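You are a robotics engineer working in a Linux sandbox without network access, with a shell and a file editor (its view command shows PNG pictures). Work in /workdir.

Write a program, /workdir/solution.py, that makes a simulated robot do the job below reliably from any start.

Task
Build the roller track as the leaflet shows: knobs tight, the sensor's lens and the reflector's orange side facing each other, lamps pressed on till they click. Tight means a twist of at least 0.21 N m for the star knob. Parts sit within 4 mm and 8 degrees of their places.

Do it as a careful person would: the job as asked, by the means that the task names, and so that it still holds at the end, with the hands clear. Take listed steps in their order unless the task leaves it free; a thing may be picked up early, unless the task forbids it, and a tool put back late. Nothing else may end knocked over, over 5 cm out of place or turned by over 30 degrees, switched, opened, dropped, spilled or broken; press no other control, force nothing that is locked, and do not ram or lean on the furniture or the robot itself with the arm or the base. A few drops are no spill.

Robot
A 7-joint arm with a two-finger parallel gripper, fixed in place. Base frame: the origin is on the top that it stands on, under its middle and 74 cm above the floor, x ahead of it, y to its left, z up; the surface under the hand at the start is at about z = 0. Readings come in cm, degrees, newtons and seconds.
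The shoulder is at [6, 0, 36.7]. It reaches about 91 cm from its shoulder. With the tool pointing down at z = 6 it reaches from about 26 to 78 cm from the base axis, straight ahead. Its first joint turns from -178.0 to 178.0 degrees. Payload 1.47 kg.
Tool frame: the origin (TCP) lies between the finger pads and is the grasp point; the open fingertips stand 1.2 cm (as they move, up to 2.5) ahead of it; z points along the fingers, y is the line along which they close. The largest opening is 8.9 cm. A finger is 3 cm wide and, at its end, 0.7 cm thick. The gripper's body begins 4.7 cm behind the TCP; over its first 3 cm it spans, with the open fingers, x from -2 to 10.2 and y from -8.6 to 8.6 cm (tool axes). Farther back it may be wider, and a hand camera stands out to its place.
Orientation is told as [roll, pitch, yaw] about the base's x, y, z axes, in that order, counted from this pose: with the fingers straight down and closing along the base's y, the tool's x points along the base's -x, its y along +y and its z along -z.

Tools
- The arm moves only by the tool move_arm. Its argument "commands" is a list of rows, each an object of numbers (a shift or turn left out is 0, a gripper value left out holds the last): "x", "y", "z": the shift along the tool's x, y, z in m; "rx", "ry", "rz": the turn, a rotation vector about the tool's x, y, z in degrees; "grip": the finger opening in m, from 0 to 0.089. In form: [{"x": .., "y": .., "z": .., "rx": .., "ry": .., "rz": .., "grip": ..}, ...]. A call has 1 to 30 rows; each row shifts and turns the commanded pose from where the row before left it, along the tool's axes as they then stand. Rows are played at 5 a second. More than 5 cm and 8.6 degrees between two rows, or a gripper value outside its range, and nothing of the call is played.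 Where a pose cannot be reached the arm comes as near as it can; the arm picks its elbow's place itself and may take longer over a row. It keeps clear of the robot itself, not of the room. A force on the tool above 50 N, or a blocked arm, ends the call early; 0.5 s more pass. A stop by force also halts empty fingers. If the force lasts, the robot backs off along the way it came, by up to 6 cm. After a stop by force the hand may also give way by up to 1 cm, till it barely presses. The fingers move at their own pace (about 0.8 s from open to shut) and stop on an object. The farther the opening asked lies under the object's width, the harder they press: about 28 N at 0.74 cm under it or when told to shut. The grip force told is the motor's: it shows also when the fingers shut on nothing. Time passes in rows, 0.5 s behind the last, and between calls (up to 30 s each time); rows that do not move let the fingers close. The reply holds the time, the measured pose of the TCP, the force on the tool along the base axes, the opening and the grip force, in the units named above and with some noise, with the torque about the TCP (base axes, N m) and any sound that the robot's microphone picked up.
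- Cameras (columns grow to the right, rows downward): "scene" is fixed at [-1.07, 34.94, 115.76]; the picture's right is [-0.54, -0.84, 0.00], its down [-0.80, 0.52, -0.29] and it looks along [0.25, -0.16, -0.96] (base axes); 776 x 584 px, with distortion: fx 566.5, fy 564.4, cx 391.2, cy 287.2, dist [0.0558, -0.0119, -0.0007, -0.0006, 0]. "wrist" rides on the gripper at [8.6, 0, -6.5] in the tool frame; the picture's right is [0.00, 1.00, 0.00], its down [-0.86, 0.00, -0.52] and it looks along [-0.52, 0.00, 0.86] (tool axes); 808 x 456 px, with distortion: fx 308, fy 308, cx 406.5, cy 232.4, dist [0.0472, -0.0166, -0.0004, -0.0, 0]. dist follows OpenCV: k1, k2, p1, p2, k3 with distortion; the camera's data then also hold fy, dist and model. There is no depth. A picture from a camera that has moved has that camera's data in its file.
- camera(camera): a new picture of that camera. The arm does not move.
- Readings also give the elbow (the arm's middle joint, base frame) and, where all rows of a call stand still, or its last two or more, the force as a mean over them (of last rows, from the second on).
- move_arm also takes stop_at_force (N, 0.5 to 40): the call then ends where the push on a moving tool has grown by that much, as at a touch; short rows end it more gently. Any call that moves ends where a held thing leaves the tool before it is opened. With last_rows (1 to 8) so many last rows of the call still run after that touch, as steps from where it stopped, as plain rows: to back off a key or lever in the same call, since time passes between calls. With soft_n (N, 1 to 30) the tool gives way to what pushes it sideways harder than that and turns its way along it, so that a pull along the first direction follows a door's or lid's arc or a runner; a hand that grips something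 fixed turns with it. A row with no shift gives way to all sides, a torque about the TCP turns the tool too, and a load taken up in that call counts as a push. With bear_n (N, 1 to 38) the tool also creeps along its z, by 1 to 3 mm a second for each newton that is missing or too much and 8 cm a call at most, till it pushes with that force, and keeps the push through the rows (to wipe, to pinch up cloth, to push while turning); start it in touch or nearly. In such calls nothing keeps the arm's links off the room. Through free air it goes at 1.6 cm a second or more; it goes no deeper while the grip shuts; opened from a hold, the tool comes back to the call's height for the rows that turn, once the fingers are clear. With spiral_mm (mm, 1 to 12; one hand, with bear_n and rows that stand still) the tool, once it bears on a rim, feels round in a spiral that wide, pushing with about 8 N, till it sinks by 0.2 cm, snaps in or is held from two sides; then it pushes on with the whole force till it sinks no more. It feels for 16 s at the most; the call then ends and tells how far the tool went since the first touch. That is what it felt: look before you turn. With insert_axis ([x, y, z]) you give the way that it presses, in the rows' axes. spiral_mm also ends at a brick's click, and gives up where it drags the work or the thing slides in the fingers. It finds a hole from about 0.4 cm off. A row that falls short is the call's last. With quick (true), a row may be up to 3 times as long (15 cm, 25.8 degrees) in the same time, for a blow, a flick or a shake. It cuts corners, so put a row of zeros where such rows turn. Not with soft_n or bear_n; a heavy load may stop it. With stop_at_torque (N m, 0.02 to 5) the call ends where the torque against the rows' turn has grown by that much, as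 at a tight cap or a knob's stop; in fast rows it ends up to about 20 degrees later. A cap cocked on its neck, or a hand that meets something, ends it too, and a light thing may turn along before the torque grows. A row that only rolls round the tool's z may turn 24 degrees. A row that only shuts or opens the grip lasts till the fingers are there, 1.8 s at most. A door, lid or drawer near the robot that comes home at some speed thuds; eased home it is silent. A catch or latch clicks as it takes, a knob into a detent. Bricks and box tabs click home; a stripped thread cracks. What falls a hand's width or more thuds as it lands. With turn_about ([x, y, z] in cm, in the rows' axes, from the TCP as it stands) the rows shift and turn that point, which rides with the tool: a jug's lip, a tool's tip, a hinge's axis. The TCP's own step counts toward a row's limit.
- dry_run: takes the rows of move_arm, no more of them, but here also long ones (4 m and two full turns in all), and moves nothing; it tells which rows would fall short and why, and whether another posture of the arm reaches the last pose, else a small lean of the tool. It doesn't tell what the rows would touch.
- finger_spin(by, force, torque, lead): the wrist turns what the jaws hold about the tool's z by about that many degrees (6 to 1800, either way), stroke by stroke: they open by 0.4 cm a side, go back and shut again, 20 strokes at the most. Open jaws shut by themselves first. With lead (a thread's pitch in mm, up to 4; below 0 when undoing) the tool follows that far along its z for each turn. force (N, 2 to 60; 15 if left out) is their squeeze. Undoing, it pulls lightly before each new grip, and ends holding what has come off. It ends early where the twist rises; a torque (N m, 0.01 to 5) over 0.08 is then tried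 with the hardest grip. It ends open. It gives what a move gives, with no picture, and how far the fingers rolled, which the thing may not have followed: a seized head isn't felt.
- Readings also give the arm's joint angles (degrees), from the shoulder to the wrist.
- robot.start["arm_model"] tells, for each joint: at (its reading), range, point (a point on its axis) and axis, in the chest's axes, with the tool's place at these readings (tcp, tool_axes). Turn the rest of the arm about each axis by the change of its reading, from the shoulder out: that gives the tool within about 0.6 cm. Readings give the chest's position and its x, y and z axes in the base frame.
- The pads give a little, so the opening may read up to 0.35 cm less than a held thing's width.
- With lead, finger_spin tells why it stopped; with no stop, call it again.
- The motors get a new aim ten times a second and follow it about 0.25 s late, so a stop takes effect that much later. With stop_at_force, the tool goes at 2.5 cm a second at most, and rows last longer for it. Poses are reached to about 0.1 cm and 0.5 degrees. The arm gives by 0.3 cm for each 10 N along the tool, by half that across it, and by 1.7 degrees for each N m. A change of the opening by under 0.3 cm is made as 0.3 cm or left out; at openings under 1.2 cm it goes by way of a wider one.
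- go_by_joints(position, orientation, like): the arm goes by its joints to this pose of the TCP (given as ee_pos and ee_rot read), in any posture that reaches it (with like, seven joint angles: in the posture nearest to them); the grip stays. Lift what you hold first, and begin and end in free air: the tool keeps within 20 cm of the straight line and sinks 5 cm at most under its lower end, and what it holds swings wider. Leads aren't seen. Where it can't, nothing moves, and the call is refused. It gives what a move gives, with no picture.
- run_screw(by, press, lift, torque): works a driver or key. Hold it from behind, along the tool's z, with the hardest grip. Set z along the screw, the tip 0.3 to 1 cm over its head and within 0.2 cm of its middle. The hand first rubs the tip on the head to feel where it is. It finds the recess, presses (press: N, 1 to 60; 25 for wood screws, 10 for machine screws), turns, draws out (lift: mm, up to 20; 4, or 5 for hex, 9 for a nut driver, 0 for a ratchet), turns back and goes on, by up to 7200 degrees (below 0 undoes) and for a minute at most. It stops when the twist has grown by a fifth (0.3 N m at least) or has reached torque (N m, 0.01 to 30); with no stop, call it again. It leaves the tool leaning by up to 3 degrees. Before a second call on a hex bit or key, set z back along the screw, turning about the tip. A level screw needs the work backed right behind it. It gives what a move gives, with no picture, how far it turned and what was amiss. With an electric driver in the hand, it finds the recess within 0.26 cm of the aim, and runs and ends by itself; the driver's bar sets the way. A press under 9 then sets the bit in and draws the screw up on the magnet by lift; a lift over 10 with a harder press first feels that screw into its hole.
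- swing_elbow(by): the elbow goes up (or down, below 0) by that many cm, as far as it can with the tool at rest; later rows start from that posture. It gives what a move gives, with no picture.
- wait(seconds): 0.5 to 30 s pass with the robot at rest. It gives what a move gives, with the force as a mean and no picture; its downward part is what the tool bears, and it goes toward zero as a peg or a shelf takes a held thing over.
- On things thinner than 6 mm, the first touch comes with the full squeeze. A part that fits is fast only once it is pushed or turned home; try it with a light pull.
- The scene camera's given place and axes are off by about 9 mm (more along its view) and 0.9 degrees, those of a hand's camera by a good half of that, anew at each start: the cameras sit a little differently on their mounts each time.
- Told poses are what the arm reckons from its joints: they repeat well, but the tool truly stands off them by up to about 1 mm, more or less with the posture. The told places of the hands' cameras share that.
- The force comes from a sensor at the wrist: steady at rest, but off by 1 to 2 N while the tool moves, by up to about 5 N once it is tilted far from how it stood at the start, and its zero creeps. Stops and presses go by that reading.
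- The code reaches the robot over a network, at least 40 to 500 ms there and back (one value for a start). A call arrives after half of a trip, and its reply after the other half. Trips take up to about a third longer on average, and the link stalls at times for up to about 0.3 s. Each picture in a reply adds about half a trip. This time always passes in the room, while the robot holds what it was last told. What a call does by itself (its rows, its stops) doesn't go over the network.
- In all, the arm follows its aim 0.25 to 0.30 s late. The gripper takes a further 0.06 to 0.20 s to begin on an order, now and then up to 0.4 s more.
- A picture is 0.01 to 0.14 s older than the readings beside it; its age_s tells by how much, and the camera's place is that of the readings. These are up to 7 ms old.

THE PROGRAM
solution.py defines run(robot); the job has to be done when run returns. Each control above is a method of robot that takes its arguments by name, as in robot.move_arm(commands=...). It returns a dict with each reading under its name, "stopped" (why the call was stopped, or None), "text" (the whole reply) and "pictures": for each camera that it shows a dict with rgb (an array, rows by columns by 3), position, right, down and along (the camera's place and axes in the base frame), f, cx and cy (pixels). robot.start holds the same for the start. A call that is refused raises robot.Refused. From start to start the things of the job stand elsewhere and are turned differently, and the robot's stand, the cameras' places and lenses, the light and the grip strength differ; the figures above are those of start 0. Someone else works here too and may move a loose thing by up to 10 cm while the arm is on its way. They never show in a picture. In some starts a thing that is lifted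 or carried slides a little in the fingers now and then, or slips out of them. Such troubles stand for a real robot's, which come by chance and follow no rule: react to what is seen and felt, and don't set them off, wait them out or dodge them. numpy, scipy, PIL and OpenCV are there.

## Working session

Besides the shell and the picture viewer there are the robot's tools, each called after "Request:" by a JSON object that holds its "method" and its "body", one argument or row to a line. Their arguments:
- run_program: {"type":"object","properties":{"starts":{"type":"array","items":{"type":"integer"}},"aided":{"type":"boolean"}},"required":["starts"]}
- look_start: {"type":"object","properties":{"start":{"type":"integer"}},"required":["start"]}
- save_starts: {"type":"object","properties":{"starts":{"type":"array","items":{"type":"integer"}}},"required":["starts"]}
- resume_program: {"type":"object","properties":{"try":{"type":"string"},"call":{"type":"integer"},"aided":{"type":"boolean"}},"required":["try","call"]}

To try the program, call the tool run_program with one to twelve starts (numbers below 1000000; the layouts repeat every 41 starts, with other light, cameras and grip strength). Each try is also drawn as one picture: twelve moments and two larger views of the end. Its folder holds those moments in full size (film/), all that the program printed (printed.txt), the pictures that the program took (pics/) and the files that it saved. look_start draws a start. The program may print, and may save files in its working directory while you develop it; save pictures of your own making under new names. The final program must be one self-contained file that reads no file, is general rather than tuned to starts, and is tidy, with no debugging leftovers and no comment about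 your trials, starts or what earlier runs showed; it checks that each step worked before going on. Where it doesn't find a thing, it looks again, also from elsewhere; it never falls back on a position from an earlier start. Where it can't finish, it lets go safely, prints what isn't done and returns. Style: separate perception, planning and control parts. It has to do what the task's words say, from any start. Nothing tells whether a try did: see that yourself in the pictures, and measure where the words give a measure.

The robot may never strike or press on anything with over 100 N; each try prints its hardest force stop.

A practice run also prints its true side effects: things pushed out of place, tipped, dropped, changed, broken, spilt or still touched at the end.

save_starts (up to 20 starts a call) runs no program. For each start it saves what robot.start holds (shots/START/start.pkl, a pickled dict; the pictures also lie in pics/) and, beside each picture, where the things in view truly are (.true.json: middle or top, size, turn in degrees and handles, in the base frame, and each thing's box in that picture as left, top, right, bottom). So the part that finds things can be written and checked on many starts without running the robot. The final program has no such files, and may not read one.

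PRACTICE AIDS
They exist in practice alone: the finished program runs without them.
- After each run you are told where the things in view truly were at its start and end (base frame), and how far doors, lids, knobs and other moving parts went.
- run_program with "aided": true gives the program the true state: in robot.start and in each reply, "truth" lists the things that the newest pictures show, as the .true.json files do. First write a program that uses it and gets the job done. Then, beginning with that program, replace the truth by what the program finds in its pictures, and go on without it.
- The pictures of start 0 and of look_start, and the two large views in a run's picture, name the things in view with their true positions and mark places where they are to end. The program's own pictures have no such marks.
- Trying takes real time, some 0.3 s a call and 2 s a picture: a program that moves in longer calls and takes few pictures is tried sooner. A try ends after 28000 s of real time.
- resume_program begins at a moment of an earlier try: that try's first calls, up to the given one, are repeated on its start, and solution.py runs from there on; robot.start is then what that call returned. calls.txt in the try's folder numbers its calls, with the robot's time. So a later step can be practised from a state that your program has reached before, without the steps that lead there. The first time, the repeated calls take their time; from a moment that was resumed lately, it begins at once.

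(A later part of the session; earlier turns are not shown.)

```bash
cd /workdir && cat src/m_job.py
```

```text
# ======================================================================================
# Control: looking, taking, fitting
# ======================================================================================

UNSEEN = union([box((-45, 45), (-70, 70), (0, 14), PLAIN), box((24, 60), (-90, 90), (0, 28), PLAIN), WALL])


class Worker:
    """Carries out looks and moves, and checks each of them."""

    def __init__(self, robot):
        self.arm = Arm(robot)
        self.scene = self.planner = None
        self.held = self.grip = None
        self.way_out = []
        self.fixed = set()

    def travel(self, goal, obstacles=None):
        """Goes to a posture with whatever the hand holds; if there is no way from here, by the open room above."""
        room = Room(self.scene.obstacles(self.held) if obstacles is None else obstacles)
        load = apply(inverse(self.grip.tool), self.held.kind.points[::3]) if self.held else NO_POINTS
        if not self.take_route(goal, room, load):
            self.unwind(room, load)
            if not self.take_route(goal, room, load):
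                raise Setback('the arm did not get through')

    def take_route(self, goal, room, load):
        """Goes to a posture on a free route, and on another if the arm will not follow; tells whether it arrived."""
        arm, shunned = self.arm, []
        for attempt in range(4):
            corners = room.route(arm.joints, goal, arm.opening, load, shunned)
            if corners is None:
                break
            bend = (2.5 if self.held else 6.0) / (1 + attempt)
            stops = [stop for a, b in zip([arm.joints] + corners, corners) for stop in hops(a, b, bend)]
            missed = next((stop for stop in stops if not self.hop(stop, room, load)), None)
            if missed is None:
                return True
            shunned.append((arm.joints + missed) / 2)
        return False

    def unwind(self, room, load):
        """Frees the arm of a cramped posture: by rows up and out into the open, then into an easy posture there."""
        arm = self.arm
        for tool in room.way_into_the_open(arm.aim, arm.opening, load):
            arm.follow([tool], 2.0, stop_at_force=12)
            self.check_hold()
        joints = posture(arm.tool)[0]
        if joints is not None and arm.tool[2, 3] > OPEN_HEIGHT - 5:
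            arm.jump(arm.tool, joints)
            self.check_hold()

    def travel_to(self, station, joints):
        """Goes to where the work at a station begins; a station that is not reached is shunned from then on."""
        try:
            self.travel(joints)
        except Setback:
            if not self.has_lost_hold():
                self.planner.failures.append(station.tool)
            raise

    def hop(self, joints, room, load):
        """Goes to a posture by the joints, else by rows if these stay in free room; tells whether it arrived."""
        arm, tool = self.arm, tool_at(joints)
        arrived = arm.jump(tool, joints)
        self.check_hold()
        passed = None if arrived or (apart(arm.tool, tool)[1] > 25 and not self.held) else slide(arm.joints, [tool])
        if passed is not None and np.abs(passed[-1] - joints).max() < 45 and room.leeway(passed, arm.opening, load)[0].min() > 1:
            arrived = arm.follow([tool], 2.0, stop_at_force=15)
            self.check_hold()
        return arrived

    def has_lost_hold(self):
        return self.held and self.arm.opening < 0.5 * self.grip.width

    def check_hold(self):
        if self.has_lost_hold():
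            raise Setback(f'the {self.held.kind.name} slipped out of the fingers')

    def views_from(self, postures_, obstacles=None):
        views = []
        self.arm.grip(WIDE)
        for joints in postures_:
            with contextlib.suppress(Setback):
                self.travel(joints, obstacles)
                views.append(self.arm.look())
        if 2 * len(views) <= len(postures_):
            raise Setback('the camera did not get to where it can see')
        return views

    def survey_views(self, frame, turn=0):
        return self.views_from(survey_postures(frame, turn), UNSEEN.at(frame) + PEDESTAL)

    def views_of(self, spot, turn=0):
        room = Room(self.scene.obstacles())
        views = self.views_from(viewing_postures(spot, self.arm.seat, room, self.arm.joints, turn))
        for view in views:
            self.scene.register(view, spot)
        return views

    def get_bearings(self, start_pictures):
        """Finds the frame, learns how the hand's camera sits, and takes stock of the bench."""
        overhead = View(start_pictures['scene'], Camera())
        overhead.camera.balance([overhead.rgb])
        frame, score = spot_frame([overhead])
        frame = frame if score > 0.2 else flat_pose(35, 0, 0)
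        for attempt in range(4):
            views = self.survey_views(frame, 7 * attempt)
            self.arm.camera.balance([view.rgb for view in views])
            rough, (frame, _) = frame, spot_frame(views)
            if apart(rough, frame)[1] < 15:
                views += self.views_from(calibration_postures(frame), UNSEEN.at(frame) + PEDESTAL)
                frame, score = calibrate(frame, views, self.arm.camera)
                if score > 0.5:
                    self.scene = Scene(frame)
                    self.planner = Planner(self.scene)
                    return self.take_stock(views)
        raise Setback('the frame was not found')

    def take_stock(self, views):
        """Finds the furniture and all loose parts anew; looks closer at those that are in doubt."""
        scene = self.scene
        scene.find_furniture(views)
        scene.search(views, scene.loose())
        for _ in range(12):
            part = next((part for part in scene.loose() if not part.verified), None)
            if part is None:
                break
            self.look_again([part], part.middle(), older=views)
            if scene.missing(part.kind):
                scene.blanks.append((part.kind, part.middle()))
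                scene.search(views, [])

    def look_again(self, parts, spot, older=(), turn=0):
        """Looks about a spot from several sides, to find some parts anew and any that were knocked out of the track."""
        scene, views = self.scene, self.views_of(spot, turn)
        if older:
            scene.search(views + older, parts, spot)
        elif scene.find_anew(parts, views, spot):
            scene.find_anew(scene.displaced(views), views, spot)

    def withdraw(self):
        """Leads the hand out of a tight place on the way that was planned for that."""
        way, self.way_out = self.way_out, []
        if way:
            self.arm.follow(way, 0.8, stop_at_force=20 if self.held else 10)

    def approach(self, move):
        """Brings the open fingers about a part, checking by sight on the way; gives the correction to the plan."""
        arm, scene, part = self.arm, self.scene, move.part
        arm.grip(move.pick.opening)
        self.travel_to(move.pick, move.pick.empty_joints)
        planned, view = part.pose, arm.look()
        scene.prepare([view])
        part.pose, score = scene.refitted(part, view)
        far, turn = apart(planned @ pose(part.kind.middle), part.pose @ pose(part.kind.middle))
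        strays = scene.strays(view, part)
        faint, moved = score < 0.35, far > 0.6 or turn > 8
        if (faint and moved) or ((faint or moved) and not part.trusted):
            part.pose = planned
            strays += [] if part.trusted else [part]
        scene.doubts += [(stray.kind, stray.middle()) for stray in strays]
        if strays:
            raise Setback(f'the {strays[0].kind.name} is not where it was', strays)
        correction = part.pose @ inverse(planned)
        way = [correction @ tool for tool in move.pick.empty]
        self.way_out = way[1:]
        if not arm.follow(way[::-1], 0.6, stop_at_force=10):
            self.planner.failures.append(move.pick.tool)
            raise Setback(f'the fingers did not get to the {part.kind.name}', [part])
        return correction

    def grasp(self, move):
        arm, part, grip = self.arm, move.part, move.grip
        correction = self.approach(move)
        if part.kind is END_STOP and grip.width > 1:
            grip = self.reach_round(part, grip)
        arm.grip(0)
        if not grip.width - max(0.2, 0.15 * grip.width) < arm.opening < grip.width + 0.3:
            self.planner.failures.append(move.pick.tool)
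            arm.grip(move.pick.opening)
            part.verified = False
            raise Setback(f'the fingers did not close on the {part.kind.name}', [part])
        self.held, self.grip = part, grip
        return correction

    def reach_round(self, part, grip):
        """Lowers the fingertips beside the edges of a flat plate as far as they go; gives the grip that this makes."""
        arm = self.arm
        arm.grip(grip.width + 0.6)
        arm.follow([shifted(arm.aim, -0.6 * Z)], 0.15, stop_at_force=6)
        return grip._replace(tool=inverse(part.pose) @ arm.tool)

    def take(self, move):
        arm, correction = self.arm, self.grasp(move)
        lifted = arm.follow([correction @ tool for tool in move.pick.loaded[1:]], 0.6, stop_at_force=15)
        self.check_hold()
        if not lifted:
            self.planner.failures.append(move.pick.tool)
            arm.follow([correction @ move.pick.tool], 0.3, stop_at_force=8)
            self.let_go(move.pick.opening)
            raise Setback(f'the {move.part.kind.name} is caught', [move.part])
        self.way_out = []

    def shove(self, move):
        """Pushes or drags a part along the bench with the shut fingers, and finds it anew."""
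        arm, part, correction = self.arm, move.part, self.approach(move)
        start, end, *way_out = (correction @ tool for tool in move.pick.loaded)
        if move.on_top:
            arm.push(DRAG_PUSH)
        limits = dict(bear_n=DRAG_PUSH, soft_n=12) if move.on_top else dict(stop_at_force=9)
        arm.follow([shifted(arm.aim, end[:3, 3] - start[:3, 3])], 0.3, **limits)
        self.way_out = [shifted(tool, arm.aim[:3, 3] - end[:3, 3]) for tool in way_out]
        self.withdraw()
        before, part.pose = part.middle(), correction @ move.place
        self.look_again([part], part.middle())
        if any(length(other.middle() - before) < 1 for other in self.scene.loose(part.kind)):
            self.planner.failures += [move.pick.tool] * 3

    def let_go(self, opening):
        part, self.held = self.held, None
        part.pose, part.trusted = self.arm.tool @ inverse(self.grip.tool), False
        self.arm.grip(opening)

    def sight(self):
        """Looks at the part in the fingers and corrects the grip; gives the view."""
        view = self.arm.look()
        tool, score = self.scene.held_pose(self.held, self.grip, view)
        if score > 0.2:
            point = apply(tool @ inverse(self.grip.tool), self.grip.point)
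            self.grip = self.grip._replace(tool=tool, point=point)
        return view

    def line_up(self, move):
        """Brings the held part just over its place, correcting by sight; gives the tool's pose for that place."""
        arm, scene, step, frame = self.arm, self.scene, move.step, self.scene.frame
        for height in (HOVER - 3, (step.entry if step else 0) + 1.0, None):
            view = self.sight()
            if step:
                held = self.held.kind.shape.at(arm.tool @ inverse(self.grip.tool))
                frame = scene.frame_in(view, move.drop.place[:3, 3], frame, held)
            place = frame @ inverse(scene.frame) @ move.drop.place
            tool = place @ self.grip.tool
            there = arm.follow([shifted(tool, Z * (height or (step.entry if step else 0) + 0.8))], 0.6, stop_at_force=10)
            self.check_hold()
            if not there:
                self.planner.failures.append(move.drop.tool)
                raise Setback(f'the {self.held.kind.name} did not get to its place', spot=place[:3, 3])
        return tool

    def lower(self, tool):
        """Lowers the held part till it bears; gives how far it then is above its place."""
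        self.arm.follow([shifted(tool, -0.5 * Z)], 0.15, stop_at_force=7)
        self.check_hold()
        return self.arm.tool[2, 3] - tool[2, 3]

    def insert(self, tool, spiral):
        """Lowers the held part into a slot or onto a peg, feeling for the way if it catches; tells whether it went in."""
        if self.lower(tool) > 0.33:
            self.arm.feel(spiral)
            self.check_hold()
        return self.arm.tool[2, 3] - tool[2, 3] < 0.33

    def fix(self, step, tool):
        """Puts the held part aside, or lays, screws or clicks it into its place; tells whether it got there."""
        arm = self.arm
        arm.latched = False
        if step is None and self.held.kind is not END_STOP:
            return self.lower(tool) < 0.6
        if step is None or step.fixing == 'laid':
            return self.insert(tool, 4)
        if step.fixing == 'clicked':
            return self.insert(tool, 3) and self.click(step)
        if self.lower(tool) > step.entry + 0.3:
            return False
        if any(arm.screw(1080, KNOB_TORQUE, KNOB_LEAD) for _ in range(4)):
            self.fixed.add(step)
        return True

    def click(self, step):
        """Presses the held lamp home and listens for it. One that stays silent is eased off and pressed harder."""
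        arm = self.arm
        for force in LAMP_PUSHES:
            arm.push(force)
            self.check_hold()
            if arm.latched:
                self.fixed.add(step)
                return True
            arm.push(2)
            arm.follow([shifted(arm.aim, 0.45 * Z)], 0.15)
        return False

    def deliver(self, move):
        """Carries the held part to the bench or into the track, lets go and checks by sight."""
        arm, step = self.arm, move.step
        self.travel_to(move.drop, move.drop.loaded_joints)
        for _ in range(3):
            self.way_out = move.drop.loaded[-1:]
            if self.fix(step, self.line_up(move)):
                return self.leave(move)
            self.way_out = [shifted(arm.aim, Z * (move.drop.loaded[-1][2, 3] - arm.aim[2, 3]))]
            self.withdraw()
            self.check_hold()
        self.planner.failures.append(move.drop.tool)
        raise Setback(f'the {move.part.kind.name} does not go in', spot=move.drop.place[:3, 3])

    def leave(self, move):
        arm, scene, part, step = self.arm, self.scene, move.part, move.step
        self.let_go(move.drop.opening)
        self.way_out = [arm.aim @ inverse(move.drop.tool) @ tool for tool in move.drop.empty[1:]]
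        self.withdraw()
        if step and step.fixing == 'clicked' and not arm.latched:
            self.fixed.discard(step)
        part.pose, view = move.drop.place, arm.look()
        scene.register(view, part.middle(), part.solid())
        scene.prepare([view])
        part.pose, score = scene.refitted(part, view)
        aslant = part.kind in (RAIL, END_STOP) and abs(part.pose[2, 2]) < 0.95
        if score < 0.3 or aslant or (step and not self.is_done(step, part)):
            raise Setback(f'the {part.kind.name} does not sit as it should', [part])
        part.score, part.step, part.clear = max(score, SURE), step, True

    def is_done(self, step, part):
        return sits(step, part.pose, self.scene.frame) and (step.fixing == 'laid' or step in self.fixed)

    def set_down(self):
        """Gets rid of the held part: on the bare bench if it can be, else gently where the hand is."""
        part = self.held
        move = self.planner.set_down(part, self.grip)
        if move:
            with contextlib.suppress(Setback):
                return self.deliver(move)
        if self.held:
            start = self.arm.aim
            self.arm.follow([shifted(start, -start[2, 3] * Z)], 0.3, stop_at_force=7)
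            self.let_go(self.grip.width + 1.5)
            self.way_out = [shifted(self.arm.aim, HOVER * Z)]
        self.withdraw()
        raise Setback(f'the {part.kind.name} was left where the hand was', [part])


# ======================================================================================
# The job
# ======================================================================================

class Job:
    """Works through the leaflet; after a setback it looks again and goes on from what it sees."""

    def __init__(self, robot):
        self.worker = Worker(robot)
        self.start_pictures = robot.start['pictures']
        self.surveys = 0

    def open_steps(self):
        return [step for step in STEPS if not (self.worker.scene and self.worker.scene.fitted(step))]

    def survey(self):
        worker, self.surveys = self.worker, self.surveys + 1
        views = worker.survey_views(worker.scene.frame, (9, -6, 4, -10)[self.surveys % 4])
        worker.take_stock(views)
        worker.scene.search(views, [], None, tumbled_guesses)

    def advance(self, step):
        """Makes one move toward a step."""
        worker, scene, planner = self.worker, self.worker.scene, self.worker.planner
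        for part in scene.loose(step.kind):
            far, turn = misfit(step, part.pose, scene.frame)
            if worker.is_done(step, part):
                part.step = step
                return
            move = step.fixing != 'laid' and far < step.entry + 0.3 and turn < 8 and planner.regrip(part, step)
            if move:
                worker.grasp(move)
                worker.fix(step, worker.arm.aim)
                return worker.leave(move._replace(drop=move.drop._replace(place=scene.frame @ step.place)))
        move = planner.clearing_move(step) or planner.next_move(step)
        if move is None:
            return self.survey()
        if isinstance(move, Shove):
            return worker.shove(move)
        if move.step and not move.part.front_known:
            move.part.front_known = True
            return worker.look_again([move.part], move.part.middle(), turn=40)
        worker.take(move)
        worker.deliver(move)

    def recover(self, setback):
        worker, doubtful, spot = self.worker, setback.doubtful, setback.spot
        if worker.has_lost_hold():
            doubtful, spot = [worker.held], worker.arm.tool[:3, 3] * (1, 1, 0) + 2 * Z
            worker.let_go(worker.grip.width + 1.5)
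            worker.scene.parts.remove(doubtful[0])
        worker.withdraw()
        if worker.held:
            worker.set_down()
        if spot is not None:
            worker.look_again(doubtful, spot)
            if any(worker.scene.missing(part.kind) for part in doubtful):
                self.survey()

    def attempt(self, action, *arguments):
        """Runs an action, and recovers from it and from the recovery if need be."""
        for _ in range(4):
            try:
                return action(*arguments)
            except Setback as setback:
                print(f'Looking again: {setback}.')
                action, arguments = self.recover, (setback,)

    def build(self):
        self.worker.get_bearings(self.start_pictures)
        if any(map(self.worker.scene.missing, KINDS)):
            self.attempt(self.survey)
        tries = collections.Counter()
        while self.open_steps() and self.surveys < 8:
            step = self.open_steps()[0]
            tries[step] += 1
            if tries[step] > 20:
                break
            self.attempt(self.advance, step)
            if not self.open_steps():
                self.attempt(self.worker.look_again, [], apply(self.worker.scene.frame, (0, 0, 6)))
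            elif step.kind is END_STOP and self.worker.scene.fitted(step):
                self.attempt(self.worker.look_again, [], self.worker.scene.fitted(step).middle())

    def finish(self):
        """Leaves the hand empty and clear of the work, and tells what is not done."""
        worker = self.worker
        with contextlib.suppress(Setback):
            worker.withdraw()
            if worker.held:
                worker.set_down()
        if worker.scene:
            with contextlib.suppress(Setback):
                worker.travel(calibration_postures(shifted(worker.scene.frame, 8 * Z))[1])
        left = self.open_steps()
        print('Not done: ' + ', '.join(step.name for step in left) + '.' if left else 'The roller track is built.')


def run(robot):
    job = Job(robot)
    try:
        job.build()
    except (Setback, robot.Refused) as trouble:
        print(f'Stopped: {trouble}.')
    finally:
        job.finish()
```

```bash
cd /workdir && cat src/f_scene.py src/e_finding.py
```

```text
# ======================================================================================
# Perception: what is known to be where
# ======================================================================================

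RESTING = stiffness_of((1, 1, 0.06), (1, 1, 10))


class Part:
    def __init__(self, kind, place, score):
        self.kind, self.pose, self.score = kind, place, score
        self.step = None
        self.front_known = kind.mark is None
        self.verified = self.trusted = self.clear = False

    def solid(self):
        return self.kind.shape.at(self.pose)

    def middle(self):
        return apply(self.pose, self.kind.middle)


def facing(kind, place, views, former=None):
    """The pose turned about the stem so that the mark is where the views show it, else as it was; and whether that is known."""
    front = (kind.paints == kind.mark) & (kind.normals[:, 0] > 0.9)
    options = [place @ turned(2, turn) for turn in range(0, 360, 90 if kind is SENSOR else 180)]
    votes = np.zeros(len(options))
    for (i, option), view in itertools.product(enumerate(options), views):
        points = apply(option, kind.points[front])
        weight, marked = view.testimony(points, kind.mark)
        plain = view.likeness(kind.shape.paint[1], view.project(points))
        votes[i] += np.mean(weight * ramp(unit(view.eye - points) @ option[:3, 0], 0.1, 0.5) * (0.65 * marked - 0.35 * plain))
    second, first = np.sort(votes)[-2:]
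    if first - second < 0.15 and former is not None:
        return min(options, key=lambda option: apart(option, former)[1]), True
    return options[votes.argmax()], first - second > 0.15


def misfit(step, place, frame):
    """How far (cm, degrees) a part's pose is from its place in the track."""
    kind, goal = step.kind, frame @ step.place
    far = length(apply(place, kind.middle) - apply(goal, kind.middle))
    if kind.round:
        turn = angle_between(place[:3, 2], goal[:3, 2])
        return far, min(turn, 180 - turn) if kind.bar else turn
    return far, min(apart(place, goal @ turn)[1] for turn in kind.alike)


def sits(step, place, frame):
    far, turn = misfit(step, place, frame)
    return far < 0.35 and turn < 6


def near_or_far(fits):
    """Of a fit close to what was expected and one that looked farther: the first, unless the second is plainly better."""
    near, far = fits
    return near if near[1] > far[1] - 0.05 else far


def recorded(records, kind, place, reach):
    """How many of some records, each a kind and a spot, are about a part with this pose."""
    return sum(other is kind and length(spot - apply(place, kind.middle)) < reach for other, spot in records)


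class Scene:
    """The frame, the furniture and the parts, as the pictures have shown them.

    Blanks record where a closer look found nothing. Doubts record where one view did not bear a part out;
    a part that is then found there again is trusted.
    """

    def __init__(self, frame):
        self.frame = frame
        self.backdrop = self.furniture = FRAME.at(frame) + PEDESTAL
        self.rack = None
        self.parts = []
        self.blanks, self.doubts = [], []

    def solid(self, *without):
        return union([self.furniture] + [part.solid() for part in self.parts if part not in without])

    def obstacles(self, *without):
        return self.solid(*without) + WALL.at(self.frame)

    def loose(self, kind=None):
        return [part for part in self.parts if part.step is None and kind in (None, part.kind)]

    def fitted(self, step):
        return next((part for part in self.parts if part.step is step), None)

    def missing(self, kind):
        return kind.count - sum(part.kind is kind for part in self.parts)

    def prepare(self, views, *without):
        fitted = [part.solid() for part in self.parts if part.step and part not in without]
        for view in views:
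            view.learn_backdrop(union([self.backdrop] + fitted))

    def find_furniture(self, views):
        self.backdrop = union([FRAME.at(self.frame), PEDESTAL, LEAFLET.at(find_leaflet(self.frame, views))])
        self.prepare(views)
        plot = Plot(self.frame, *(BENCH - 2))
        wood = plot.evidence(views, WOOD, 1.0)
        laden = ndimage.grey_closing(np.maximum(wood, plot.evidence(views, ORANGE, 1.8)), 9)
        rack = find_holder(RACK, 18, 9.45, laden, plot, views, self.backdrop, END_STOP)
        self.rack = rack if self.rack is None or apart(rack, self.rack)[0] > 3 else self.rack
        wood *= RACK.at(self.rack).distance(plot.points(0.5)) > 2
        board = find_holder(BOARD, 15, 5.5, wood, plot, views, self.backdrop)
        self.furniture = union([self.backdrop, RACK.at(self.rack), BOARD.at(board)])

    def search(self, views, forgotten, spot=None, guesses=resting_guesses):
        """Drops some parts, then looks for all that are missing: closely about a spot, or on the whole bench."""
        self.parts = [part for part in self.parts if part not in forgotten]
        self.prepare(views)
        plot = Plot(self.frame, *(BENCH - 2)) if spot is None else Plot(pose(spot * (1, 1, 0)), 30, 30)
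        closely = spot is not None or guesses is tumbled_guesses

        def former(kind, place):
            middle = apply(place, kind.middle)
            return [old for old in forgotten if old.kind is kind and length(old.middle() - middle) < 0.6]

        def merit(kind, place, score, known):
            """What a find is worth. One at a spot that was found blank needs strong evidence, unless it keeps coming up."""
            blanks, familiar = recorded(self.blanks, kind, place, 3), any(old.verified for old in former(kind, place))
            if closely:
                score = min(score, DOUBTFUL + 1.6 * (novelty(kind, place, views, known) - 0.04))
            least = DOUBTFUL if blanks > 1 or familiar else SURE if blanks else 0.42 if closely else DOUBTFUL
            return score * (score > least)

        for kind in filter(self.missing, KINDS):
            hints = [part.pose for part in forgotten if part.kind is kind] + rack_places(kind, self.rack)
            hints += [self.frame @ step.place for step in STEPS if step.kind is kind]
            for place, score in find_parts(kind, self.missing(kind), plot, views, self.solid(), hints, guesses, merit):
                part = Part(kind, place, score)
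                if not part.front_known:
                    self.make_out(part, views, next((old.pose for old in former(kind, place) if old.front_known), None))
                close = spot is not None and length(part.middle() - spot) < 15
                part.verified = close or (part.score > SURE and part.front_known)
                part.trusted = recorded(self.doubts, kind, part.pose, 0.4) > 0
                self.parts.append(part)

    def find_anew(self, parts, views, spot):
        """Looks for some parts about a spot, at rest or else tumbled anyhow; tells whether they were found."""
        former = list(self.parts)
        if parts:
            self.search(views, parts, spot)
        unsure = [part for part in self.parts if part not in former and part.score < SURE]
        if unsure or any(self.missing(part.kind) for part in parts):
            self.search(views, unsure, spot, tumbled_guesses)
        return not any(self.missing(part.kind) for part in parts)

    def displaced(self, views):
        """The fitted parts that close and clear views do not show in their places; a tight knob stays where it is."""
        found = []
        for part in (part for part in self.parts if part.step and part.step.fixing != 'screwed'):
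            good = [view for view in views if length(view.eye - part.middle()) < 31 and self.exposure(part, view) > 0.65]
            if len(good) > 2:
                self.prepare(good, part)
                if part.kind.mark is not None:
                    part.pose = facing(part.kind, part.pose, good, part.pose)[0]
                (_, there), (place, nearby) = (judged(part.kind, part.pose, good, self.solid(part), stiffness, (4, 3, 2))
                                               for stiffness in (stiffness_of(0.05, 0.3), loose(part.kind, part.pose)))
                moved = there < 0.6 * nearby and not sits(part.step, place, self.frame)
                if nearby < 0.28 or moved or not sits(part.step, part.pose, self.frame):
                    found.append(part)
        return found

    def make_out(self, part, views, former):
        """Settles which way a newly found part faces."""
        place, part.front_known = facing(part.kind, part.pose, views, former)
        part.pose = judged(part.kind, place, nearest_views(views, part.middle(), 5), self.solid(part), RESTING, (3, 2, 2))[0]

    def exposure(self, part, view):
        """The share of a part's near side that a view can show."""
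        points = apply(part.pose, part.kind.points)
        points = points[((view.eye - points) * (part.kind.normals @ part.pose[:3, :3].T)).sum(1) > 0][::2]
        depth = (self.solid(part) + view.fingers()).cast(view.eye, unit(points - view.eye))[0]
        return np.mean(view.shows(view.project(points)) & (depth > length(points - view.eye) - 0.3))

    def refitted(self, part, view):
        """A resting part's pose and score by one close view."""
        return near_or_far(judged(part.kind, part.pose, [view], self.solid(part), RESTING, reaches)
                           for reaches in ((4, 3, 2, 2), (12, 8, 5, 3, 2, 2)))

    def strays(self, view, target):
        """The loose parts about a target that a view does not show where they were."""
        near = [part for part in self.loose() if part is not target and not part.trusted
                and part.solid().distance(target.middle()[None], 20)[0] < 16 and self.exposure(part, view) > 0.6]
        return [part for part in near if self.refitted(part, view)[1] < 0.2]

    def held_pose(self, part, grip, view):
        """Where a view shows the part in the fingers: the tool's pose in the part's axes, and a score.

        The end stop is seen edge on: only its slide along its length is measured, and a swing if that is plain to see.
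        """
        start, axes = view.tool @ inverse(grip.tool), view.tool[:3, :3]
        shift, turn, swing = ((0.6, 0.01, 0.01), 0.2, 0.4) if part.kind is END_STOP else ((0.6, 0.04, 0.4), 0.7, 8)
        place, score = near_or_far(
            fit(part.kind.shape, start, [view], self.solid(part), stiffness_of(shift, (turn, about_y, turn), axes), reaches,
                4.0, grip.point) for about_y, reaches in ((swing, (5, 3, 2, 2)), (8, (28, 18, 12, 8, 5, 3, 2, 2))))
        return inverse(place) @ view.tool, score

    def frame_in(self, view, spot, start, *hiding):
        """The frame's pose as a view has it about a spot. It differs from the known one by the arm's own error."""
        others = union([PEDESTAL, *hiding] + [part.solid() for part in self.parts if part.step])
        place, score = near_or_far(fit(FRAME, start, [view], others, stiffness_of((0.2, 0.2, 0.08), (0.1, 0.1, 0.15)), reaches,
                                       4.0, apply(inverse(self.frame), spot)) for reaches in ((5, 3, 2, 2), (12, 8, 5, 3, 2, 2)))
        return place if score > 0.2 else start

    def register(self, view, spot, *hiding):
        """Takes the arm's own error out of a view of a spot near the frame."""
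        if (np.abs(apply(inverse(self.frame), spot)[:2]) < (22, 30)).all():
            view.slack = difference(view.pose, self.frame @ inverse(self.frame_in(view, spot, self.frame, *hiding)) @ view.pose)
            view.update()


# ======================================================================================
# Perception: finding the frame, the holders and the parts
# ======================================================================================

CELL, DIRECTIONS = 0.5, 12
SURE, LIKELY, DOUBTFUL = 0.6, 0.46, 0.3


class Plot:
    """A level grid on which the evidence of several views is gathered."""

    def __init__(self, centre, half_x, half_y):
        self.centre = centre
        self.cells = np.stack(np.meshgrid(np.arange(-half_x, half_x, CELL), np.arange(-half_y, half_y, CELL), [0.0],
                                          indexing='ij'), -1)[:, :, 0]

    def points(self, height):
        return apply(self.centre, self.cells + height * Z)

    def evidence(self, views, paint, height):
        """For each cell, the share of the views that show the paint there at this height."""
        points, seen, shown = self.points(height), 0.3, 0.0
        for view in views:
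            weight, like = view.testimony(points, paint)
            seen, shown = seen + weight, shown + weight * like
        return shown / seen

    def best_matches(self, evidence, template, size, count, apart_by):
        """Flat poses where a template, a function of |x| and |y|, agrees best with the evidence."""
        steps = np.arange(-size, size + CELL / 2, CELL)
        offsets = np.stack(np.meshgrid(steps, steps, indexing='ij'), -1)
        yaws = np.arange(0, 180, 3.0)
        scores = []
        for yaw in yaws:
            kernel = template(*np.abs(np.moveaxis(offsets @ spin(2, yaw)[:2, :2], -1, 0))).astype(np.float32)
            scores.append(cv2.filter2D(evidence.astype(np.float32), -1, kernel / kernel[kernel > 0].sum(),
                                       borderType=cv2.BORDER_CONSTANT))
        best, turn, matches = np.max(scores, 0), np.argmax(scores, 0), []
        for _ in range(count):
            cell = np.unravel_index(best.argmax(), best.shape)
            place = flat_pose(*self.cells[cell][:2], yaws[turn[cell]])
            matches.append((best[cell], self.centre @ place))
            best[(np.abs(apply(inverse(place), self.cells)[..., :2]) < apart_by).all(-1)] = -np.inf
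        return matches


def spot_frame(views):
    """Roughly where the frame's two blue bars are, its x pointing away from the robot, and how sure that is."""
    plot = Plot(pose((30, 0, 0)), 55, 75)
    points, seen, blue = plot.points(5.5), 0.3, 0.0
    for view in views:
        pixels = view.project(points)
        seen, blue = seen + view.shows(pixels), blue + view.shows(pixels) * view.likeness(BLUE, pixels)
    score, frame = plot.best_matches(np.sqrt(blue / seen), lambda x, y: np.where(
        (np.abs(x - 9.6) < 1.8) & (y < 20.5), 1, -0.4 * ((np.abs(x - 9.6) < 5) & (y < 24))), 28, 1, 1)[0]
    return (frame if frame[:3, 0] @ frame[:3, 3] > 0 else frame @ turned(2, 180)), score


def bar_template(half_x, half_y, rim=1.0):
    return lambda x, y: np.where((x < half_x) & (y < half_y), 1, -0.6 * ((x < half_x + rim) & (y < half_y + rim)))


def nearest_views(views, point, count):
    """The views that show a point best."""
    def merit(view):
        hidden = view.depth is not None and not view.reaches(point)[0]
        return length(point - view.eye) * (2.0 if hidden else 1)
    return sorted((view for view in views if view.shows(view.project(point), 10)), key=merit)[:count]


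FLAT = stiffness_of((3, 3, 0.02), (0.05, 0.05, 15))
< truncated lines 289-365 >
...(found, key=lambda clue: -clue[0])[:60]:
            if all(apart(place, other)[0] > 1.8 for other in kept):
                kept.append(place)
        ranked += enumerate(kept)
    return [place for _, place in sorted(ranked, key=lambda clue: clue[0])]


def resting_guesses(kind, clue, views, known):
    """Poses in which a part may rest level at a clue: the best shift of each rest and turn."""
    spot, groups = clue[:3, 3], []
    below = spot[2] + 0.5 - known.cast(spot + 0.5 * Z, -Z[None])[0][0]
    steps = np.arange(-1.2, 1.3, 0.6)
    shifts = [(x, y, 0) for x in steps for y in ([0] if kind.bar else steps)]
    for rest in kind.rests:
        if kind.bar:
            turns, hub = (0,) if kind.round else (0, 180), np.zeros(3)
            floors = {0.0, max(0.0, spot[2] - apply(rest, kind.middle)[2])}
        else:
            turns = (0,) if kind.round and abs(rest[2, 2]) > 0.99 else range(0, 360, 20)
            floors, hub = {0.0, round(max(below, 0.0), 1)}, apply(rest, kind.middle if kind.round else 6.4 * Z) * (1, 1, 0)
        for floor, turn in itertools.product(floors, turns):
            base = pose(spot * (1, 1, 0) + floor * Z, clue[:3, :3] @ spin(2, turn))
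            groups.append([base @ shifted(rest, shift - hub) for shift in shifts])
    groups = np.array(groups)
    gains = agreement(kind, groups.reshape(-1, 4, 4), views, 3)[0].reshape(groups.shape[:2])
    return groups[np.arange(len(groups)), gains.argmax(1)]


def tumbled_guesses(kind, clue, views, known):
    """Poses in any attitude at a clue, bred in separate families from random ones by how well they suit the views."""
    chance, families, brood, extent = np.random.default_rng(0), 12, 90, kind.size.max()
    count, thinning = families * brood, len(kind.points) // 100 + 1
    turns = Rotation.from_quat(chance.normal(size=(count, 4)))
    if kind.bar:
        rolls = np.c_[chance.normal(0, 12, count), chance.uniform(0, 360, count), 180 * chance.integers(2, size=count)]
        turns = Rotation.from_matrix(clue[:3, :3] @ spin(0, rolls[:, 0]) @ spin(2, rolls[:, 2]) @ spin(1, rolls[:, 1])
                                     @ kind.rests[0][:3, :3])
    middles = clue[:3, 3] + chance.normal(0, 0.5 + extent / 20, (count, 3))
    for spread in (1.0, 0.7, 0.5, 0.35, 0.25, 0.15, 0.1, 0.0):
        places = np.tile(np.eye(4), (count, 1, 1))
        places[:, :3, :3], places[:, :3, 3] = turns.as_matrix(), middles - turns.apply(kind.middle)
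        points = places[:, None, :3, 3] + kind.points[::3 * thinning] @ np.swapaxes(places[:, :3, :3], 1, 2)
        sunk = np.maximum(-np.minimum(known.distance(points, 0.1), points[..., 2]), 0).sum(1)
        merit = agreement(kind, places, views, thinning)[0] - 3 * sunk
        best = merit.reshape(families, brood).argmax(1) + brood * np.arange(families)
        parents, noise = np.repeat(best, brood), spread * chance.normal(size=(count, 6)) * chance.random((count, 1)) * 2
        noise[::brood] = 0
        middles = middles[parents] + noise[:, :3] * (0.4 + extent / 25)
        turns = turns[parents] * Rotation.from_rotvec(noise[:, 3:] * np.minimum(2.4 / np.sqrt(kind.size @ (1 - np.eye(3)) ** 2), 0.5) / 2)
    return places[best]


def upright_about_axis(kind, place):
    """The like pose of a round part whose x points up as far as it can."""
    if not kind.round or abs(place[2, 2]) > 0.95:
        return place
    return place @ turned(2, heading(place[2, :2]))


def loose(kind, place):
    return stiffness_of(1.5, (20, 20, 0.1 if kind.round else 20), place[:3, :3])


def judged(kind, place, views, known, stiffness, reaches=(6, 4, 3, 2, 2)):
    """A part's pose fitted to the views, and how well they bear it out (0 to 1)."""
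    place, edges = fit(kind.shape, place, views, known, stiffness, reaches, 4.0 if kind.bar else 2.5, kind.middle)
    paints = agreement(kind, place[None], views)[1][0]
    sunk = max(-kind.foot(place), (kind.depths - known.distance(apply(place, kind.core), 2.0)).max())
    return place, edges * ramp(paints, 0.15, 0.6) * ramp(sunk, 1.1, 0.5)


def settled(kind, place, score, views, known):
    """The level pose in place of a fitted one, if the views bear that out as well."""
    ups = [rest[2, :3] for rest in kind.rests]
    if kind.round and abs(place[2, 2]) < 0.7:
        ups = [unit(place[2, :3] * (1, 1, 0))]
    up = place[:3, :3] @ min(ups, key=lambda own: angle_between(own, place[2, :3]))
    middle = apply(place, kind.middle)
    level = pose(middle, aligning(up, Z) @ place[:3, :3]) @ pose(-kind.middle)
    floors = np.array([0.0, RAIL_PLATE, RACK_FLOOR, RACK_AXLE - 1.25, BOARD_TOP, RACK_TOP, FRAME_TOP + RAIL_PLATE])
    lift = min(floors - kind.foot(level), key=lambda rise: abs(rise) - 0.1 * (rise == -kind.foot(level)))
    if angle_between(up, Z) < 12 and abs(lift) < 0.35:
        level, level_score = judged(kind, shifted(level, lift * Z), views, known, FLAT, (3, 2, 2))
        if level_score > score - 0.05:
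            return upright_about_axis(kind, level), level_score
    return upright_about_axis(kind, place), score


def slid_to_its_ends(kind, place, views, known):
    """A long part's pose, shifted lengthwise to where its ends are seen best."""
    axis, shifts = place[:3, kind.size.argmax()], np.arange(-kind.size.max() / 5, kind.size.max() / 5, 0.2)
    merit = -0.02 * np.abs(shifts)
    for view in views:
        contour = Contour(kind.shape.at(place), view, known, 2.0)
        weight = contour.border * np.abs(unit(contour.slope) @ axis) ** 2
        for i, shift in enumerate(shifts):
            contour.pixels = view.project(contour.points + shift * axis)
            offsets, quality = contour.search(2)
            merit[i] += (weight * quality * ramp(np.abs(offsets), 2.0, 0.7)).sum()
    return shifted(place, shifts[merit.argmax()] * axis)


def recognise(kind, clue, views, known, guesses):
    """The best pose of a part at a clue, and its score."""
    views = nearest_views(views, clue[:3, 3], 5)
    if not views:
        return clue, 0.0
    places = guesses(kind, clue, views, known)
    gains, shares = agreement(kind, places, views, 3)
    tried, fits = [], []
    for i in np.argsort(-gains):
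        place = places[i]
        fresh = all(apart(place, other)[1] > (5 if kind.bar else 35) or abs(place[2, 3] - other[2, 3]) > 1 for other in tried)
        if shares[i] > 0.25 and len(tried) < (9 if kind is RAIL else 4) and fresh:
            tried.append(place)
            fits.append(judged(kind, place, views, known, loose(kind, place)))
    place, score = max(fits, key=lambda found: found[1], default=(clue, 0.0))
    if kind.bar and score > 0.1:
        slid = slid_to_its_ends(kind, place, views, known)
        place, score = max((place, score), judged(kind, slid, views, known, loose(kind, slid), (3, 2, 2)),
                           key=lambda found: found[1])
    if kind.mark is not None and score > 0.2 and abs(place[2, 2]) < 0.9:
        head = pose(kind.shape.centre[1])
        others = (place @ head @ turned(0, turn) @ inverse(head) for turn in ((180,) if kind is SENSOR else (90, 180, 270)))
        place, score = max((place, score), *(judged(kind, other, views, known, loose(kind, other)) for other in others),
                           key=lambda found: found[1])
    return settled(kind, place, score, views, known) if score > 0.2 else (place, score)


def confirm(kind, hint, views, known):
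    """The pose of a part that is expected at a hint, and its score."""
    views = nearest_views(views, apply(hint, kind.middle), 5)
    if not views or agreement(kind, hint[None], views)[1][0] < 0.25:
        return hint, 0.0
    place, score = judged(kind, hint, views, known, loose(kind, hint), (5, 3, 2, 2))
    return settled(kind, place, score, views, known) if score > 0.2 else (place, score)


def old_edges(view, known):
    """For each of some directions in a picture: the pixels near which the known things have such an edge."""
    contour, marks = Contour(known, view, None, 2.0), np.zeros((DIRECTIONS, *view.size[::-1]), np.uint8)
    for off in (-1, 0, 1):
        marks[((direction_of(contour.along) + off) % DIRECTIONS, *contour.pixels.round().astype(int).T[::-1])] = 1
    return ndimage.maximum_filter(marks, (1, 5, 5)) > 0


def direction_of(steps):
    return np.round(heading(steps.T) * DIRECTIONS / 180).astype(int) % DIRECTIONS


def novelty(kind, place, views, known):
    """The share of a part's outline, beyond chance, that the views show and the known things do not account for."""
    solid, gain, total = kind.shape.at(place), 0.0, 4.0
    for view in nearest_views(views, apply(place, kind.middle), 5):
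        contour = Contour(solid, view, known, 3.0)
        offsets, quality = contour.search(2)
        old = old_edges(view, known)[(direction_of(contour.along), *contour.pixels.round().astype(int).T[::-1])]
        old &= ~((contour.paints < WOOD) & contour.own).any(1)
        gain += (contour.border * ~old * (ramp(quality, 0.05, 0.4) * ramp(np.abs(offsets), 1.8, 0.8) - 0.3)).sum()
        total += Contour(solid, view, None, 3.0).border.sum()
    return gain / total


def new_lines(view, known):
    """For each of some directions in a picture: how plainly a sharp straight edge of something unknown runs nearby."""
    light, grid, maps = np.log(view.image() + 0.12), np.stack(np.mgrid[-11:12, -11:12][::-1], -1), []
    for direction, old in enumerate(old_edges(view, known)):
        along_, across = np.moveaxis(grid @ spin(2, 180 * direction / DIRECTIONS)[:2, :2], -1, 0)
        kernel = across * np.exp(-across ** 2 / 1.5 - along_ ** 2 / 50)
        change = length(cv2.filter2D(light, -1, kernel / (kernel * across).sum()))
        maps.append(cv2.dilate(ramp(change - cv2.GaussianBlur(change, (0, 0), 3), 0.008, 0.05) * ~old, np.ones((7, 7))))
    return np.array(maps)


def fallen_rollers(kind, plot, views, known):
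    """The likeliest poses of a roller that has fallen onto other things: each way that it can lie, tried by its flanks."""
    cells, sky = plot.points(0.0), apply(plot.centre, 2000 * Z)
    rays = unit(cells.reshape(-1, 3) - sky)
    depth = np.concatenate([known.cast(sky, strip)[0] for strip in np.array_split(rays, 8)])
    ground = np.maximum(sky[2] + rays[:, 2] * np.minimum(depth, 3000), 0).reshape(cells.shape[:2])
    ball = 1.25 ** 2 - (np.mgrid[-2:3, -2:3] ** 2).sum(0) * CELL ** 2
    under_body = ndimage.grey_dilation(ground, footprint=ball > 0, structure=np.sqrt(np.abs(ball)))
    spans, views = np.array([1.0, 2.7, 4.4, 6.1, 8.3]), nearest_views(views, plot.centre[:3, 3], 6)
    lines, found = [new_lines(view, known) for view in views], []
    for yaw in range(0, 180, 3):
        way = spin(2, yaw) @ X
        low, high = (np.array([ndimage.shift(under_body if span < 7 else ground + 0.3, -side * span / CELL * way[:2], order=0,
                                             mode='nearest').ravel() for span in spans]) for side in (-1, 1))
        slopes = ((high - low[:, None]) / (spans + spans[:, None])[..., None]).reshape(len(spans) ** 2, -1)
        heights = np.repeat(low, len(spans), 0) + slopes * np.repeat(spans, len(spans))[:, None]
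        height, slope = (np.take_along_axis(a, heights.argmax(0)[None], 0)[0] for a in (heights, slopes))
        raised = (height > 1.4) & (height < 11) & (np.abs(slope) < 1)
        middles = (cells.reshape(-1, 3) + height[:, None] * Z)[raised]
        axes = unit(plot.centre[:3, :3] @ way + slope[raised, None] * Z)
        merits = sum(flank_evidence(view, maps, middles, axes) for view, maps in zip(views, lines))
        found += [(merits[i], pose(middles[i], aligning(Z, axes[i]))) for i in np.argsort(-merits)[:10]]
    kept = []
    for _, place in sorted(found, key=lambda candidate: -candidate[0]):
        if len(kept) < 8 and all(apart(place, other)[0] > 3 or abs(place[:3, 2] @ other[:3, 2]) < 0.99 for other in kept):
            kept.append(place)
    rough = (fit(kind.shape, place, views, known, loose(kind, place), (9, 6, 4), pivot=kind.middle)[0] for place in kept)
    return [slid_to_its_ends(kind, place, views, known) for place in rough]


def flank_evidence(view, lines, middles, axes):
    """How far a view's new lines run along both flanks of rollers."""
    ends = np.array([middles + 6.5 * side * axes for side in (-1, 1)])
    pixels, radii = view.project(ends), 1.25 * view.focal[0] / np.maximum((ends - view.eye) @ view.pose[:3, 2], 5)
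    across, direction, total = unit(pixels[1] - pixels[0])[:, ::-1] * (1, -1), direction_of(pixels[1] - pixels[0]), 0.0
    for side, share in itertools.product((-1, 1), np.linspace(0, 1, 7)):
        spots = np.tensordot((1 - share, share), pixels + side * radii[..., None] * across, 1)
        column, row = np.clip(spots.round(), 0, view.size - 1).astype(int).T
        total = total + view.shows(spots) * (lines[direction, row, column] - 0.25)
    return total


def is_free(kind, place, known):
    """Whether a pose is not taken by the known things; the underside may well touch them."""
    return np.mean(known.distance(apply(place, kind.points[kind.normals @ place[2, :3] > -0.5]), 0.5) < 0.1) < 0.3


def find_parts(kind, wanted, plot, views, known, hints, guesses, merit):
    """Up to so many poses of parts of a kind that the views show beside the known things, with their merits."""
    sure, unsure = [], []

    def best():
        found, taken = list(sure), known
        for place, score in sorted(unsure, key=lambda candidate: -candidate[1]):
            if len(found) < wanted and is_free(kind, place, taken):
                found.append((place, score))
                taken = taken + kind.shape.at(place)
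        return found

    def attempts():
        for hint in hints:
            if is_free(kind, hint, known):
                yield confirm(kind, hint, views, known)
        if kind is STEEL_ROLLER and guesses is tumbled_guesses:
            yield from (confirm(kind, hint, views, known) for hint in fallen_rollers(kind, plot, views, known))
            return
        for rank, clue in enumerate(clues(kind, plot, views, known)[:2 * wanted + 40]):
            if rank > 2 * wanted + 10 and sum(score > LIKELY for _, score in best()) == wanted:
                break
            if known.distance(clue[None, :3, 3])[0] > 0:
                yield recognise(kind, clue, views, known, guesses)

    for place, score in attempts():
        score = merit(kind, place, score, known) if score > DOUBTFUL and is_free(kind, place, known) else 0
        if score:
            (sure if score > SURE else unsure).append((place, score))
            known = known + kind.shape.at(place) if score > SURE else known
        if len(sure) == wanted:
            break
    return best()


def rack_places(kind, rack):
    """Where the rack can hold parts of a kind."""
    if kind is END_STOP:
        return [rack @ pose((RACK_STOP, 0, RACK_FLOOR + 3.5))]
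    return [rack @ pose((x, 0, RACK_AXLE), LYING) for x in RACK_SLOTS if kind in (STEEL_ROLLER, BRAKE_ROLLER)]
```

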